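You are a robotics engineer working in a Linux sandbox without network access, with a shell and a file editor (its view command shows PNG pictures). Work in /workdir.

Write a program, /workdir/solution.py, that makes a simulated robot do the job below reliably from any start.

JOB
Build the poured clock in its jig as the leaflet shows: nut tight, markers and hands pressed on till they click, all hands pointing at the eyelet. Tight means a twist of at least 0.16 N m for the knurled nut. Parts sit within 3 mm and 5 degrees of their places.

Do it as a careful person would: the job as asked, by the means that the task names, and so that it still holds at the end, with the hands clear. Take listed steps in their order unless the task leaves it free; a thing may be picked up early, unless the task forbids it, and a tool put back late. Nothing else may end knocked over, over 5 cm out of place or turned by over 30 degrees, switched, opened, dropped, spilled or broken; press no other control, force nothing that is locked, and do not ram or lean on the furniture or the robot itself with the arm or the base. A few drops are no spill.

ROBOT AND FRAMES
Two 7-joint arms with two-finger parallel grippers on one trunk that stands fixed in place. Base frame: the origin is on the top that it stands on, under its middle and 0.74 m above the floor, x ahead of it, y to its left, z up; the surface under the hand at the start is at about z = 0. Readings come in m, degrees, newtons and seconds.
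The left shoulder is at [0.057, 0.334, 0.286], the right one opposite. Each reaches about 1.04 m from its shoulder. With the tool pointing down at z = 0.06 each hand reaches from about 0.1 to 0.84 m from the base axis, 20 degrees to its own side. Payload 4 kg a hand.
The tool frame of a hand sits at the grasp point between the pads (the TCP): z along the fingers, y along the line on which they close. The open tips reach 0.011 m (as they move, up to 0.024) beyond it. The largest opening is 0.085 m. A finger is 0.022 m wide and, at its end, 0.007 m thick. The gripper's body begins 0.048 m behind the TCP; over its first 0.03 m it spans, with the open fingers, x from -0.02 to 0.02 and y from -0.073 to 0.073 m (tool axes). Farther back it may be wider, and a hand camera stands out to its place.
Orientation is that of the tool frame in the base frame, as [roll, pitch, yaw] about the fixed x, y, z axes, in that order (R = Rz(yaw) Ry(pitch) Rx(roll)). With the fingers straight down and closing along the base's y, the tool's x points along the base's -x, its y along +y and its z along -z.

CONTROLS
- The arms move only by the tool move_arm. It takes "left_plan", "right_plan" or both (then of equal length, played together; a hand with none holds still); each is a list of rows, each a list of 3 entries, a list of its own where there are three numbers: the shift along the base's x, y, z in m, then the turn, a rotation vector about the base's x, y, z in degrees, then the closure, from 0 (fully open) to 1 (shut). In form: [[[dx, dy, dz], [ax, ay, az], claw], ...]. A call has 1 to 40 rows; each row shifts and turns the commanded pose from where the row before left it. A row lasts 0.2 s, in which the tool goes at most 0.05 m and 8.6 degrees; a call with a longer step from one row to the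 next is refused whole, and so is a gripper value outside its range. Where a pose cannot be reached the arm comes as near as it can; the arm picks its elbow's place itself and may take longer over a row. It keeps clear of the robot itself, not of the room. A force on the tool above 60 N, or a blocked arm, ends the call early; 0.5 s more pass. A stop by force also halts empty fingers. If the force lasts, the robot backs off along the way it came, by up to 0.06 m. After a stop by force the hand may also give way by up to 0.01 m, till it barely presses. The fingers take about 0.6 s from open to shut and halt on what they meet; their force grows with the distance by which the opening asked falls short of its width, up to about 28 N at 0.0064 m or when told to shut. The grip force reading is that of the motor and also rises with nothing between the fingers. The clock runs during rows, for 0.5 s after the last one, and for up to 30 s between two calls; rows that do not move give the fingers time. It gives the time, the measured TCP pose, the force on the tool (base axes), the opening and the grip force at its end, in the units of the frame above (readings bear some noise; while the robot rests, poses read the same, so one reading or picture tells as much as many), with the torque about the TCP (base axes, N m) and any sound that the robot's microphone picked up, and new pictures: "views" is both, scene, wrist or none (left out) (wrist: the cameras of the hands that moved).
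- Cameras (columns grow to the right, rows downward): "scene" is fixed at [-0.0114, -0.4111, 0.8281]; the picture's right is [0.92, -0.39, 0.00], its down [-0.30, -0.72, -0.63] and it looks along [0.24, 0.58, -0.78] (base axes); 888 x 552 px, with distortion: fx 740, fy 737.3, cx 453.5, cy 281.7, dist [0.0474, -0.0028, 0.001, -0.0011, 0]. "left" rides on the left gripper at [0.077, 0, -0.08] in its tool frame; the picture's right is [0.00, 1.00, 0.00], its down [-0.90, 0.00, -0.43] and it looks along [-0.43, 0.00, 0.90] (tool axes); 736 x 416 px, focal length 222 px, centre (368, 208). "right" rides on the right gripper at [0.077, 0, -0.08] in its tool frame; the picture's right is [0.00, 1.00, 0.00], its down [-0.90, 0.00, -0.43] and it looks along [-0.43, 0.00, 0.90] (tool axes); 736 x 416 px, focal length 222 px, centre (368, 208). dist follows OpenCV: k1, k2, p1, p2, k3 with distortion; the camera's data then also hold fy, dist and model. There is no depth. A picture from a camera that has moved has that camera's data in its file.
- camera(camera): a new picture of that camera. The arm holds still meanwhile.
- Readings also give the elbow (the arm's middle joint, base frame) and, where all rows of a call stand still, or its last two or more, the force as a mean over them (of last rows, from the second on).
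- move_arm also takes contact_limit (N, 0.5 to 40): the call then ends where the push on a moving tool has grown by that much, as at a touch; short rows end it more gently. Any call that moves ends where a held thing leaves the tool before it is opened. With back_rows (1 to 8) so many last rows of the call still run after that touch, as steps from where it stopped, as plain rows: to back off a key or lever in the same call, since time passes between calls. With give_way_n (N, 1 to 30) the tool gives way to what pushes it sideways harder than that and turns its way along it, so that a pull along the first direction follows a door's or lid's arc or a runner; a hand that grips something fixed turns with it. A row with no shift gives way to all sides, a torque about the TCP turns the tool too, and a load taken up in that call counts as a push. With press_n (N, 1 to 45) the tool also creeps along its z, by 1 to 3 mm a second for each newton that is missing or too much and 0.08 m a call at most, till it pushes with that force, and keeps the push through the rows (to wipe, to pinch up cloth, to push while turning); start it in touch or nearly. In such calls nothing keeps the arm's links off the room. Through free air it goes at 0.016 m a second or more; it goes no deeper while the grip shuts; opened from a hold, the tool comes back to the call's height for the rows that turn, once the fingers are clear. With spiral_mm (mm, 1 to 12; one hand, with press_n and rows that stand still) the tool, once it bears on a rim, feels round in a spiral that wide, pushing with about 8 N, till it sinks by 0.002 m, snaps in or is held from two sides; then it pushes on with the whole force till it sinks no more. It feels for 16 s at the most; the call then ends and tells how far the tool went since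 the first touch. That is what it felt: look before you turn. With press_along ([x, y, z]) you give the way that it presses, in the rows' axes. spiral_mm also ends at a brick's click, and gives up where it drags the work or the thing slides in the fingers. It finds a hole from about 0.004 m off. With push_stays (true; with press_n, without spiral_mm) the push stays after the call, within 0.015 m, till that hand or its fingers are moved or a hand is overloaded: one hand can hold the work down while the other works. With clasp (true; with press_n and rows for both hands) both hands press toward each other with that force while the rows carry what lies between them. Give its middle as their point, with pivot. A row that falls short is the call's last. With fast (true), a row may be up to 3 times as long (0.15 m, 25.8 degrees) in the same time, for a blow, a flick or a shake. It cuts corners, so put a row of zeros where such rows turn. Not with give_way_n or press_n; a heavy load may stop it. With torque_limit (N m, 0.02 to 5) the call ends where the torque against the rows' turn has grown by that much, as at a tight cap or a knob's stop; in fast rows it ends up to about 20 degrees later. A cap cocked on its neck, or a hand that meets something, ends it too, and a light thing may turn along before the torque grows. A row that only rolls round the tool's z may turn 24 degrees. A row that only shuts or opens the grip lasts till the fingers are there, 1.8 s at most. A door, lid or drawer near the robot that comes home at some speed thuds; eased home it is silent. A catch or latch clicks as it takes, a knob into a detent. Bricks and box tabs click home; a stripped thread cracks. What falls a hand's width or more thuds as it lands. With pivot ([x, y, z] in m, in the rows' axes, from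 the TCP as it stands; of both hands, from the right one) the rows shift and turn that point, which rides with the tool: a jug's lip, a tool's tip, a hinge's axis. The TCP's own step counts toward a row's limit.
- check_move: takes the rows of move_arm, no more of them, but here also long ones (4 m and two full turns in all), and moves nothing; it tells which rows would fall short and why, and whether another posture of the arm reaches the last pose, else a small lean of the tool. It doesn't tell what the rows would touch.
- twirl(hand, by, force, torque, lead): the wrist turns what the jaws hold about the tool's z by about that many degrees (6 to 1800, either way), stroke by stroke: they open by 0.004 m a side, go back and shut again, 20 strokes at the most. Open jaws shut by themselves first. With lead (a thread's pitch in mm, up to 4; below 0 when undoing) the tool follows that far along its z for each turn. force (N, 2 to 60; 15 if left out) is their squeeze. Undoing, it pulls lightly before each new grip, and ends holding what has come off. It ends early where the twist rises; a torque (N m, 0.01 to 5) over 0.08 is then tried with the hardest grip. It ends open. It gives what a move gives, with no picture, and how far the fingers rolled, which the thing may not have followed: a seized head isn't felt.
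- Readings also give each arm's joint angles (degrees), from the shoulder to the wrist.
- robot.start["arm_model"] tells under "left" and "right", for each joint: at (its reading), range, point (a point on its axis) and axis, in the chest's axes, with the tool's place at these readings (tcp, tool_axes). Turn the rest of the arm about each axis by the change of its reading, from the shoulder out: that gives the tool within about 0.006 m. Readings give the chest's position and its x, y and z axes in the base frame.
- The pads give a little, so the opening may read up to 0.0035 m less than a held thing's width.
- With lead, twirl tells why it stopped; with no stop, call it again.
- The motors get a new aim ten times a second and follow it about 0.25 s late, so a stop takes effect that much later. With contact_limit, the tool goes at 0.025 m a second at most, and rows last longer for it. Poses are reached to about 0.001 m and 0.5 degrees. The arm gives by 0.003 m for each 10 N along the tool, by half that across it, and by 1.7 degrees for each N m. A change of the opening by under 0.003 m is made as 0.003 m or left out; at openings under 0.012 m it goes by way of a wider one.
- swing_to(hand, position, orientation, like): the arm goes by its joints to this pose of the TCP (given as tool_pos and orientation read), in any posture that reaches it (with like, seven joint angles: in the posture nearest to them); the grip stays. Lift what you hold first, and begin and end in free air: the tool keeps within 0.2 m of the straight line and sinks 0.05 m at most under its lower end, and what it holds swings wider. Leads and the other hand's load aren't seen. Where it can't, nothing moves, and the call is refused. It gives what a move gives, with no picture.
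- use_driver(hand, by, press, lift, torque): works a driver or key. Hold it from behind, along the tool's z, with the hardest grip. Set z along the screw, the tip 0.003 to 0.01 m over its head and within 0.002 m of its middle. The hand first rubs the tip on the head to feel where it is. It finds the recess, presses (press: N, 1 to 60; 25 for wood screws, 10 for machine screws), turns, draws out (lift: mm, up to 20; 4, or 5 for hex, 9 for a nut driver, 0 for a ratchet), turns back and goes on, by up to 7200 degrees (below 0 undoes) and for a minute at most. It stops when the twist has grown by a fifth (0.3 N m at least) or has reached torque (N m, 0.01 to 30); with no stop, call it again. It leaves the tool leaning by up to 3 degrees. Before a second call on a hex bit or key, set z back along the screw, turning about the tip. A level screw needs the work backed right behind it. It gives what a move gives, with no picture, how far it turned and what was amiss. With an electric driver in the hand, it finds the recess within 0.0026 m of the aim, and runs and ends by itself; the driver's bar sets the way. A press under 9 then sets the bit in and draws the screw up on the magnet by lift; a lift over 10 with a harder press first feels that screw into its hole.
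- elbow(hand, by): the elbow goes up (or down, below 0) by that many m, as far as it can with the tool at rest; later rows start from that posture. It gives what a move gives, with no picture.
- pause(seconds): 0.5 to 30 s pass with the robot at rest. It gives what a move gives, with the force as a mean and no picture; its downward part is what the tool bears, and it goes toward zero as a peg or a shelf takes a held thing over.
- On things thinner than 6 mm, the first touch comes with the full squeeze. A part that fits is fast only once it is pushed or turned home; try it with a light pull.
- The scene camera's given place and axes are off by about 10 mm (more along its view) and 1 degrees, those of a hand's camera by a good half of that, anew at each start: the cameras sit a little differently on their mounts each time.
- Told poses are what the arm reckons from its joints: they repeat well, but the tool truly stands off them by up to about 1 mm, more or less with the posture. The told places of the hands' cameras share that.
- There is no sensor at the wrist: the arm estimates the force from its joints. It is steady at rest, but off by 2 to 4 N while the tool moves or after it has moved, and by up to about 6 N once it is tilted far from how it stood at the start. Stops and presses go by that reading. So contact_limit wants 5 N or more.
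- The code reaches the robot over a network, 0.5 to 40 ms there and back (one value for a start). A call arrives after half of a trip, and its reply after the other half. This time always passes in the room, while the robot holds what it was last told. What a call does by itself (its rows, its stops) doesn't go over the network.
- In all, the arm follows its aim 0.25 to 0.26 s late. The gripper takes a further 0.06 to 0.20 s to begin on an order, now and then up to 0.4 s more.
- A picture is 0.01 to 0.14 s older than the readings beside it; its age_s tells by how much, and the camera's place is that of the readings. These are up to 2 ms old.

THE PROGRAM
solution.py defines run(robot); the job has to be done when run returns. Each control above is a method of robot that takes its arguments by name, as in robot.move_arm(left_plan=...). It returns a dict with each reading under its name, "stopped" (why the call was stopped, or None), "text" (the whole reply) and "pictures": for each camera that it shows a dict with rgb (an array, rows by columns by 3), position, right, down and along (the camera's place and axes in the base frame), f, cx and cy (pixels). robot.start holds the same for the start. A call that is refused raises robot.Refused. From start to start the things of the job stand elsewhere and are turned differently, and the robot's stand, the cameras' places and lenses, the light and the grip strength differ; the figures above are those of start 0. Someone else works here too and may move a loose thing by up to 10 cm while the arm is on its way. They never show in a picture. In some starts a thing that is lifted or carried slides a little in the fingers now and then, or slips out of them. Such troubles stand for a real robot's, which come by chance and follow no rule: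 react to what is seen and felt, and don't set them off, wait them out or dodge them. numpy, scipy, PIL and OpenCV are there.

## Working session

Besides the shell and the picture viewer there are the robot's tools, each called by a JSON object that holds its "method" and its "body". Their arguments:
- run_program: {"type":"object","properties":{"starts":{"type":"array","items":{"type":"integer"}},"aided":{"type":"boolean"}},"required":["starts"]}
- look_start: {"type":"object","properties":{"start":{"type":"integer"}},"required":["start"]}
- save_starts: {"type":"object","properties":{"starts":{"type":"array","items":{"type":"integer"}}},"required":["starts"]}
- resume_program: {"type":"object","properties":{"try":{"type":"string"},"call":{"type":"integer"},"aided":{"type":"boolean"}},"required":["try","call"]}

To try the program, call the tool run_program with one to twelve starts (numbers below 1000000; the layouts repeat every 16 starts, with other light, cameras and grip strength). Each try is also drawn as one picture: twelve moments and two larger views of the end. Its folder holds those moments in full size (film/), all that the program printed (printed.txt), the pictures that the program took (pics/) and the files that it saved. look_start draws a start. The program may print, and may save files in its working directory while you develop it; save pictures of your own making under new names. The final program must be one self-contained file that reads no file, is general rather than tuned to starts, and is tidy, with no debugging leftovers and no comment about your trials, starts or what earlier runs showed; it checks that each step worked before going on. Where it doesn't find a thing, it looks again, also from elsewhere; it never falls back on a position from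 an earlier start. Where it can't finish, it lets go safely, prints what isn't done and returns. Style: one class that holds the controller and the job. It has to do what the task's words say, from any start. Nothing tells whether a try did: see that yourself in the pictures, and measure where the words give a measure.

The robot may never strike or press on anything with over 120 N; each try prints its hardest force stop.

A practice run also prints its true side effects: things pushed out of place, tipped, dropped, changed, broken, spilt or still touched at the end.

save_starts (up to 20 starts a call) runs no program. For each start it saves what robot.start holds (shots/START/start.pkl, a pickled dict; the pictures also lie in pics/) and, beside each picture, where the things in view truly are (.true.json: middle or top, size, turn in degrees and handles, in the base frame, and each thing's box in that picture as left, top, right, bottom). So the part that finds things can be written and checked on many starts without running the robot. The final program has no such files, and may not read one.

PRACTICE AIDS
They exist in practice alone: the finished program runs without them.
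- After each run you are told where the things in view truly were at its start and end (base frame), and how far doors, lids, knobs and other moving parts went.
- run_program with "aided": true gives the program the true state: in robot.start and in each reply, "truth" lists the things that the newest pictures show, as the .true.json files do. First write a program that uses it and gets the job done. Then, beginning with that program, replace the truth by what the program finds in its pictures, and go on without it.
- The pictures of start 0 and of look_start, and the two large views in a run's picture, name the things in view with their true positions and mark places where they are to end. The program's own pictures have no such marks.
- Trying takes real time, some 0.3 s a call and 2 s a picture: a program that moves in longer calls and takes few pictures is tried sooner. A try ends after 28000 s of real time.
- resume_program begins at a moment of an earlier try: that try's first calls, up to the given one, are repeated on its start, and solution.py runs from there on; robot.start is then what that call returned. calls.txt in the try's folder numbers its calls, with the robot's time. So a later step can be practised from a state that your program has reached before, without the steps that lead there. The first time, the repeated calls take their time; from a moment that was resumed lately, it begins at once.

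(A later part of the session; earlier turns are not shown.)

View /workdir/v/a.png

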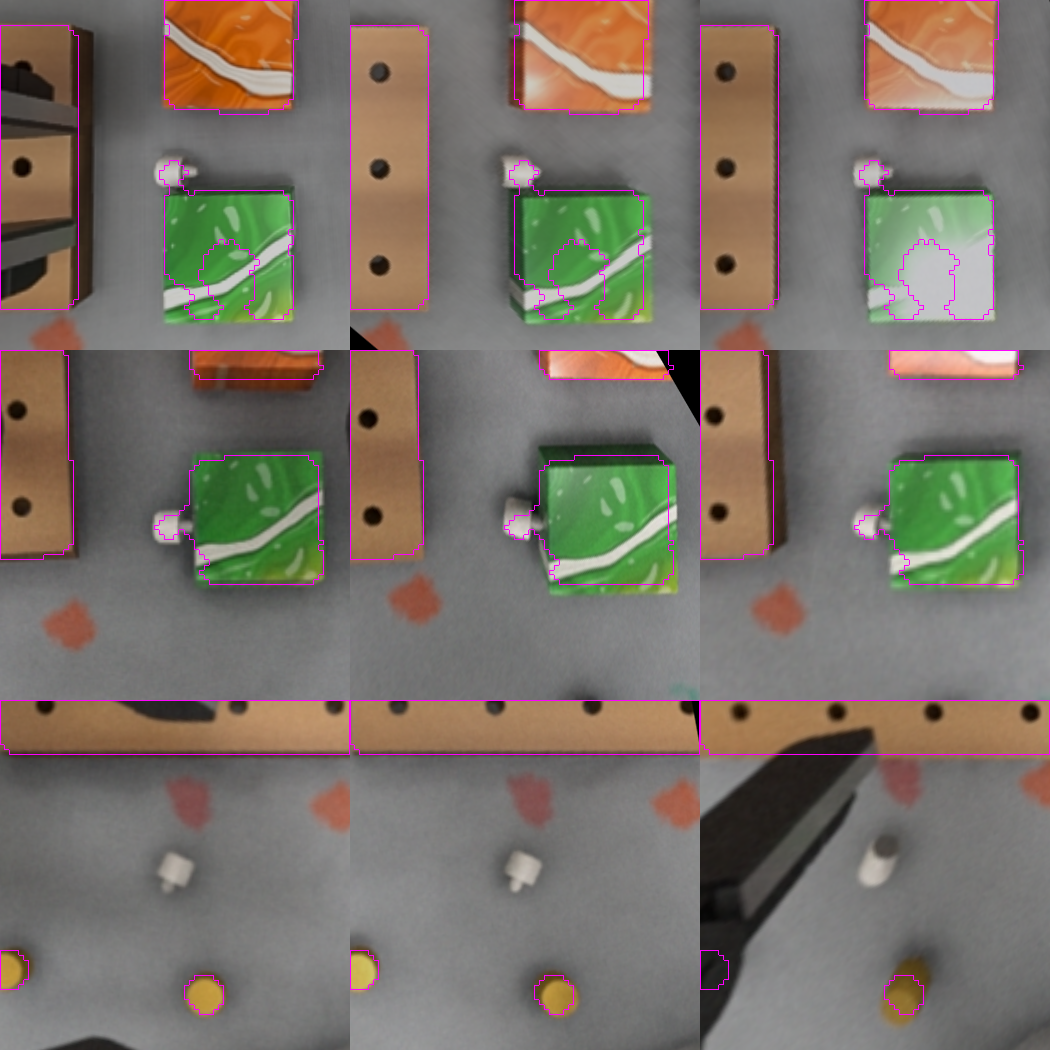

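```bash
cd /workdir && rm -f dev/resume.txt dev/last.txt && wc -l src/*.py && cat mk.sh && ls dev
```

```text
  166 src/a_head.py
  150 src/b_camera.py
  139 src/c_shapes.py
  223 src/d_find.py
   61 src/e_grasps.py
  651 src/f_robot.py
 1390 total
#!/bin/bash
# dev build; ./mk.sh final -> production; ./mk.sh FILE -> dev build plus an experiment file
cd /workdir
if [ "$1" = final ]; then cat src/*.py > solution.py; printf '\n\ndef run(robot):\n    ClockBuilder(robot).run()\n' >> solution.py
else cat src/*.py dev/main.py $1 dev/harness.py > solution.py; fi
python -m py_compile solution.py && wc -l solution.py
ba.py
ba0.pkl
base0.py
base1.py
data.py
e1.py
e2.py
e3.py
e4.py
e5.py
e6.py
e7.py
e8.py
e9.py
ed.py
harness.py
m1.py
m2.py
m3.py
main.py
sheet.py
survey0.py
survey1.py
t.py
t1.py
t2.py
t_cal.py
t_geo.py
t_inv.py
t_map.py
t_mark.py
t_parts.py
t_pin.py
t_show.py
t_spots.py
vis.py
x1.py
x2.py
```

```bash
cd /workdir && cat src/a_head.py src/b_camera.py
```

```text
"""Builds the poured clock in its jig. Lengths are in mm and angles in degrees throughout."""
from contextlib import suppress
from functools import lru_cache
from types import SimpleNamespace

import cv2
import numpy as np
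from scipy import ndimage
from scipy.optimize import least_squares
from scipy.spatial.transform import Rotation

HANDS = ("left", "right")
SIDE = {"left": 1, "right": -1}
OTHER = {"left": "right", "right": "left"}
UP = np.array([0.0, 0.0, 1.0])
FULL_OPENING = 85.0
TRAVEL_Z = 135.0
BENCH_LOW, BENCH_HIGH, BENCH_CELL = np.array([-60.0, -620.0]), np.array([660.0, 560.0]), 2.0
CLUTTER_HEIGHT = 18.0
LEAFLET_SLOPE = 0.58
SURE, CERTAIN = 0.3, 0.4


# ---------------------------------------------------------------- geometry

def rot(axis, angle):
    cos, sin = np.cos(np.radians(angle)), np.sin(np.radians(angle))
    return np.array({"x": [[1, 0, 0], [0, cos, -sin], [0, sin, cos]], "y": [[cos, 0, sin], [0, 1, 0], [-sin, 0, cos]],
                     "z": [[cos, -sin, 0], [sin, cos, 0], [0, 0, 1]]}[axis])


def frame(position, axes=np.eye(3)):
    pose = np.eye(4)
    pose[:3, :3], pose[:3, 3] = axes, position
    return pose


def shifted(pose, by):
    return frame(pose[:3, 3] + by, pose[:3, :3])


def at_height(pose, z):
    return shifted(pose, UP * (z - pose[2, 3]))


def turned(pose, angle):
    return frame(pose[:3, 3], rot("z", angle) @ pose[:3, :3])


def backed(pose, by):
    return shifted(pose, -by * pose[:3, 2])


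def apply(pose, points):
    return np.asarray(points, float) @ pose[:3, :3].T + pose[:3, 3]


def unit(vectors):
    return vectors / (np.linalg.norm(vectors, axis=-1, keepdims=True) + 1e-12)


def wrap(angle, period=360.0):
    return (angle + period / 2) % period - period / 2


def bearing(vector):
    return np.degrees(np.arctan2(vector[1], vector[0]))


def toward(angle):
    return np.array([np.cos(np.radians(angle)), np.sin(np.radians(angle)), 0.0])


def apart(a, b):
    """Distance between two places, seen from above."""
    return float(np.hypot(a[0] - b[0], a[1] - b[1]))


def tool_axes(heading, lean=0.0):
    """Fingers down, the camera looking along the heading; a lean points the fingers that way too."""
    return rot("z", heading) @ rot("y", -lean) @ np.diag([-1.0, 1.0, -1.0])


def fingertip(opening):
    """How far the tips reach beyond the TCP."""
    return 10.8 + 0.955 * (np.sqrt(57.12 ** 2 - (opening / 2 - 4.9) ** 2) - 43.0)


def grip_pose(point, heading, width, lean=0.0, inset=11.0):
    """The tool pose whose pads end level with the point; their far edge lies inset beyond it."""
    axes = tool_axes(heading, lean)
    return frame(point + inset * toward(heading) - axes @ [-11, 0, fingertip(width)], axes)


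def arm_from(model, chest):
    """The arm as a shoulder, an elbow and a wrist, from the robot's own description."""
    points, axes = np.array(model["point"]) * 1000, np.array(model["axis"])

    def span(first, last, along):
        return abs((last - first) @ axes[along])

    chain, signs = np.eye(3), []
    for name, axis, angle in zip("zyzyzyz", axes, model["at"]):
        signs.append(np.sign(chain[:, "xyz".index(name)] @ axis))
        chain = chain @ rot(name, signs[-1] * angle)
    return SimpleNamespace(shoulder=chest + [*points[0, :2], points[1, 2]], upper=span(points[1], points[3], 2),
                           fore=span(points[3], points[5], 4),
                           hand=span(points[5], np.array(model["tcp"]) * 1000, 6), signs=np.array(signs),
                           flange=chain.T @ np.array(model["tool_axes"]).T, limits=np.array(model["range"]))


def wrist_of(arm, pose):
    """Where the wrist lies from the shoulder."""
    return pose[:3, 3] - arm.hand * pose[:3, 2] - arm.shoulder


def within_reach(arm, pose, nearest=0.0):
    """The pose, shifted level till the wrist is neither nearer the shoulder than that nor stretched out."""
    wrist = wrist_of(arm, pose)
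    radius = np.hypot(*wrist[:2])
    farthest = np.sqrt(max(0, (0.97 * (arm.upper + arm.fore)) ** 2 - wrist[2] ** 2))
    return shifted(pose, unit(wrist * [1, 1, 0]) * (min(max(radius, nearest), farthest) - radius))


def postures(arm, pose):
    """The joint angles that reach a pose, each with a cost that grows near limits and singularities."""
    reach = wrist_of(arm, pose)
    distance = np.linalg.norm(reach)
    bend = (distance ** 2 - arm.upper ** 2 - arm.fore ** 2) / (2 * arm.upper * arm.fore)
    if not np.cos(np.radians(arm.limits[3, 1] - 2)) < bend < np.cos(np.radians(26)):
        return []
    elbow = np.degrees(np.arccos(bend))
    opening = np.degrees(np.arctan2(arm.fore * np.sin(np.radians(elbow)), arm.upper + arm.fore * bend))
    upright = rot("z", bearing(reach)) @ rot("y", np.degrees(np.arccos(reach[2] / distance)) - opening)
    swivels = np.repeat([0, 25, -25, 50, -50], 2)
    upper = Rotation.from_rotvec(np.outer(swivels, unit(reach)), degrees=True).as_matrix() @ upright
    wrist = (upper @ rot("y", elbow)).transpose(0, 2, 1) @ pose[:3, :3] @ arm.flange.T
    first, second = (np.degrees([np.arctan2(m[:, 1, 2], m[:, 0, 2]), np.arccos(np.clip(m[:, 2, 2], -1, 1)),
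                                 np.arctan2(m[:, 2, 1], -m[:, 2, 0])]).T for m in (upper, wrist))
    second[1::2] = second[1::2] * [1, -1, 1] + [180, 0, 180]
    joints = wrap(arm.signs * np.c_[first, np.full(len(first), elbow), second])
    margins = np.minimum(joints - arm.limits[:, 0], arm.limits[:, 1] - joints)
    costs = (2 * (np.maximum(0, 1 - margins / [40, 20, 40, 8, 50, 20, 70]) ** 2).sum(1) + (swivels / 60) ** 2
             + 2 * np.maximum(0, 1 - abs(joints[:, 5]) / 30) + (joints[:, 4] / 150) ** 2 + max(0, 45 - elbow) / 8)
    return [(costs[i], joints[i]) for i in np.argsort(costs) if margins[i].min() > 2]


def heading_of(pose):
    return bearing(pose[:3, 1]) - 90


def blend(start, goal, share):
    turn = Rotation.from_matrix(goal[:3, :3] @ start[:3, :3].T).as_rotvec()
    return frame(start[:3, 3] + share * (goal[:3, 3] - start[:3, 3]),
                 Rotation.from_rotvec(share * turn).as_matrix() @ start[:3, :3])


def between(start, goal, step, spin=None, least=1):
    """Evenly spaced poses after start up to goal; spin says how far to turn about the vertical."""
    if spin is None:
        spin = wrap(heading_of(goal) - heading_of(start))
    unspun = turned(goal, -spin)
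    tilt = np.degrees(Rotation.from_matrix(unspun[:3, :3] @ start[:3, :3].T).magnitude())
    distance = np.linalg.norm(goal[:3, 3] - start[:3, 3])
    count = int(np.ceil(max(least, distance / step - 1e-6, np.hypot(spin, tilt) / 8 - 1e-6)))
    return [turned(blend(start, unspun, n / count), spin * n / count) for n in range(1, count + 1)]


# ---------------------------------------------------------------- pictures

def gripper_boxes(opening):
    """The gripper as convex blocks, each given by its corners in the tool frame."""
    tip, gap = fingertip(opening), opening / 2
    blocks = [[(x, y, z) for x in (-20, 20) for y, z in ((-73, -48), (73, -48), (-45, -110), (45, -110))]]
    for side in (-1, 1):
        blocks.append([(x, side * y, z) for x in (-11, 11)
                       for y, z in ((gap, tip), (gap + 7, tip), (gap, tip - 38), (gap + 15, tip - 38))])
        blocks.append([(x, side * y, z) for x in (-19, 19)
                       for y, z in ((gap, tip - 38), (gap + 24, tip - 38), (8, -48), (73, -48))])
    return np.array(blocks, float)


def view_from(picture, camera, tool, opening):
    """A picture with its camera as the robot tells it, and the pose and opening of the hand that took it."""
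    axes = Rotation.from_matrix(np.array([picture[key] for key in ("right", "down", "along")]).T).as_matrix()
    told = frame(np.array(picture["position"]) * 1000, axes)
    view = SimpleNamespace(raw=np.ascontiguousarray(picture["rgb"]), told=told, tool=tool, opening=opening,
                           f=picture["f"], centre=np.array([picture["cx"], picture["cy"]]) - 0.5)
    return corrected(view, camera)


def corrected(view, camera):
    """Applies what is known of the camera: its mount, its arm's offset and its colour cast."""
    view.pose = view.told @ camera.mount
    hidden = np.zeros(view.raw.shape[:2], np.uint8)
    for block in gripper_boxes(view.opening):
        corners = project(view, apply(view.tool, np.maximum(block, [-99, -99, -85])))
        cv2.fillConvexPoly(hidden, cv2.convexHull(np.clip(corners, -3000, 3000).astype(np.int32)), 1)
    view.clear = 1 - cv2.dilate(hidden, np.ones((5, 5)), borderValue=1).astype(np.float32)
    view.pose = shifted(view.pose, -camera.offset)
    view.rgb = (view.raw * (128 / camera.grey)).astype(np.float32)
    view.maps = {}
    return view


def project(view, points):
    local = (np.asarray(points, float) - view.pose[:3, 3]) @ view.pose[:3, :3]
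    return local[..., :2] / np.maximum(local[..., 2:], 1.0) * view.f + view.centre


def sample(image, pixels, method=cv2.INTER_LINEAR):
    """The image at any array of pixel places; zero outside it."""
    flat = np.clip(pixels, -10, 10000).astype(np.float32).reshape(-1, 2)
    padded = np.concatenate([flat, np.zeros((512 - len(flat) % 512, 2), np.float32)]).reshape(-1, 512, 2)
    values = cv2.remap(image, padded, None, method).reshape(-1, *image.shape[2:])[:len(flat)]
    return values.reshape(pixels.shape[:-1] + image.shape[2:])


def match_features(views):
    """For each spot seen in two views: the views' numbers and the rays to it in the cameras' axes."""
    sift, matcher = cv2.SIFT_create(contrastThreshold=0.015, enable_precise_upscale=True), cv2.BFMatcher()
    features = []
    for view in views:
        points, looks = sift.detectAndCompute(view.raw.mean(2).astype(np.uint8), view.clear.astype(np.uint8))
        small = [i for i, point in enumerate(points) if point.size < 10]
        flat = (np.array([points[i].pt for i in small]) - view.centre) / view.f
        features.append((unit(np.c_[flat, np.ones(len(flat))]), looks[small]))
    pairs = np.array([(i, j, *features[i][0][best.queryIdx], *features[j][0][best.trainIdx])
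                      for i in range(len(views)) for j in range(i)
                      if np.linalg.norm(views[i].told[:3, 3] - views[j].told[:3, 3]) > 40
                      for best, second in matcher.knnMatch(features[i][1], features[j][1], k=2)
                      if best.distance < 0.75 * second.distance])
    pairs = pairs[np.linalg.norm(pairs[:, 2:5] - pairs[:, 5:], axis=1) > 0.03]
    return pairs[:, :2].astype(int), pairs[:, 2:].reshape(-1, 2, 3)


def nudge(x):
    """The small motion that three shifts and a rotation vector stand for."""
    return frame(x[:3], Rotation.from_rotvec(x[3:6], degrees=True).as_matrix())


def measure_camera(views):
    """The mount and colour cast of a hand's camera, from spots that its views have in common."""
    numbers, rays = match_features(views)
    told = np.array([view.told for view in views])

    def lines(x):
        poses = (told @ nudge(x))[numbers]
        return poses[..., :3, 3], np.einsum("npij,npj->npi", poses[..., :3, :3], rays)

    def misses(x):
        origins, ways = lines(x)
        normals = np.cross((origins[:, 1] - origins[:, 0])[:, None], ways)
        return views[0].f * (normals[:, 0] * ways[:, 1]).sum(1) / np.linalg.norm(normals, axis=(1, 2))

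    x = np.zeros(6)
    for scale in (8, 3, 1, 0.4):
        x = least_squares(misses, x, loss="cauchy", f_scale=scale, x_scale=[3, 3, 3, 1, 1, 1]).x
    origins, ways = lines(x)
    good = (abs(misses(x)) < 0.7) & ((ways[:, 0] * ways[:, 1]).sum(1) < 0.97)
    across = np.eye(3) - ways[good, :, :, None] * ways[good, :, None, :]
    spots = np.linalg.solve(across.sum(1), np.einsum("npij,npj->ni", across, origins[good])[..., None])[..., 0]
    pixels = np.concatenate([view.raw[view.clear > 0][::9] for view in views]).astype(float)
    plain = np.ptp(pixels, axis=1) < 0.22 * pixels.max(1)
    return SimpleNamespace(mount=nudge(x), offset=np.zeros(3), grey=np.median(pixels[plain], 0), spots=spots)


def edge_field(image, blur=0.8):
    """Edge direction at twice its angle, with a length from 0 to 1 that tells how clear the edge is."""
    smooth = cv2.GaussianBlur(image, (0, 0), blur)
    dx, dy = (cv2.Sobel(smooth, cv2.CV_32F, a, 1 - a, scale=0.125) for a in (1, 0))
    xx, yy, xy = (cv2.transform(product, np.ones((1, 3))) for product in (dx * dx, dy * dy, dx * dy))
    return np.dstack([xx - yy, 2 * xy]) / (xx + yy + 80 / blur)[..., None]


def ramp(values, low, high):
    return np.clip((values - low) / (high - low), 0, 1)


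def worth_of_pixels(view):
    """Falls with the distance to the bench and the slant of the sight line; zero on the gripper."""
    rows, columns = np.indices(view.clear.shape)
    rays = np.dstack([columns - view.centre[0], rows - view.centre[1], np.full(rows.shape, view.f)])
    steep = np.maximum(0, -unit(rays) @ view.pose[2, :3])
    return view.clear * (200 / view.pose[2, 3] * steep ** 2) ** 2


def tint_map(view, name):
    """How well each pixel fits the named tint, from 0 to 1."""
    red, green, blue = cv2.split(cv2.GaussianBlur(view.rgb, (0, 0), 0.7) + 1)
    light = (red + green + blue) / 3
    typical = np.median(light[view.clear > 0])
    if name == "black":
        return ramp(np.maximum(red, green) / typical, 0.8, 0.6) * ramp(blue / red, 0.6, 0.8)
    if name == "brass":
        return ramp(blue / green, 0.7, 0.55) * ramp(green / red, 0.6, 0.72) * ramp(green / red, 1.12, 1.04)
    if name == "red":
        return ramp(green / red, 0.56, 0.42) * ramp(blue / green, 0.65, 0.85)
    if name == "wood":
        return ramp(blue / red, 0.8, 0.65) * ramp(green / red, 0.5, 0.6) * ramp(green / red, 0.98, 0.9)
    plain = ramp(np.ptp([red, green, blue], axis=0) / light, 0.26, 0.12)
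    if name == "plain":
        return plain
    contrast = light / (2.0 * cv2.medianBlur(np.clip(light / 2, 0, 255).astype(np.uint8), 45) + 1)
    if name == "white":
        return plain * ramp(contrast, 1.05, 1.3)
    return plain * ramp(contrast, 1.22, 1.12) * ramp(light / typical, 0.4, 0.55)


def layer(view, name):
    """The view's edges, the worth of its pixels or one of its tints, worked out once."""
    if name not in view.maps:
        image = edge_field(view.rgb) if name == "edges" else worth_of_pixels(view) if name == "worth" \
            else tint_map(view, name)
        view.maps[name] = image.astype(np.float32)
    return view.maps[name]
```

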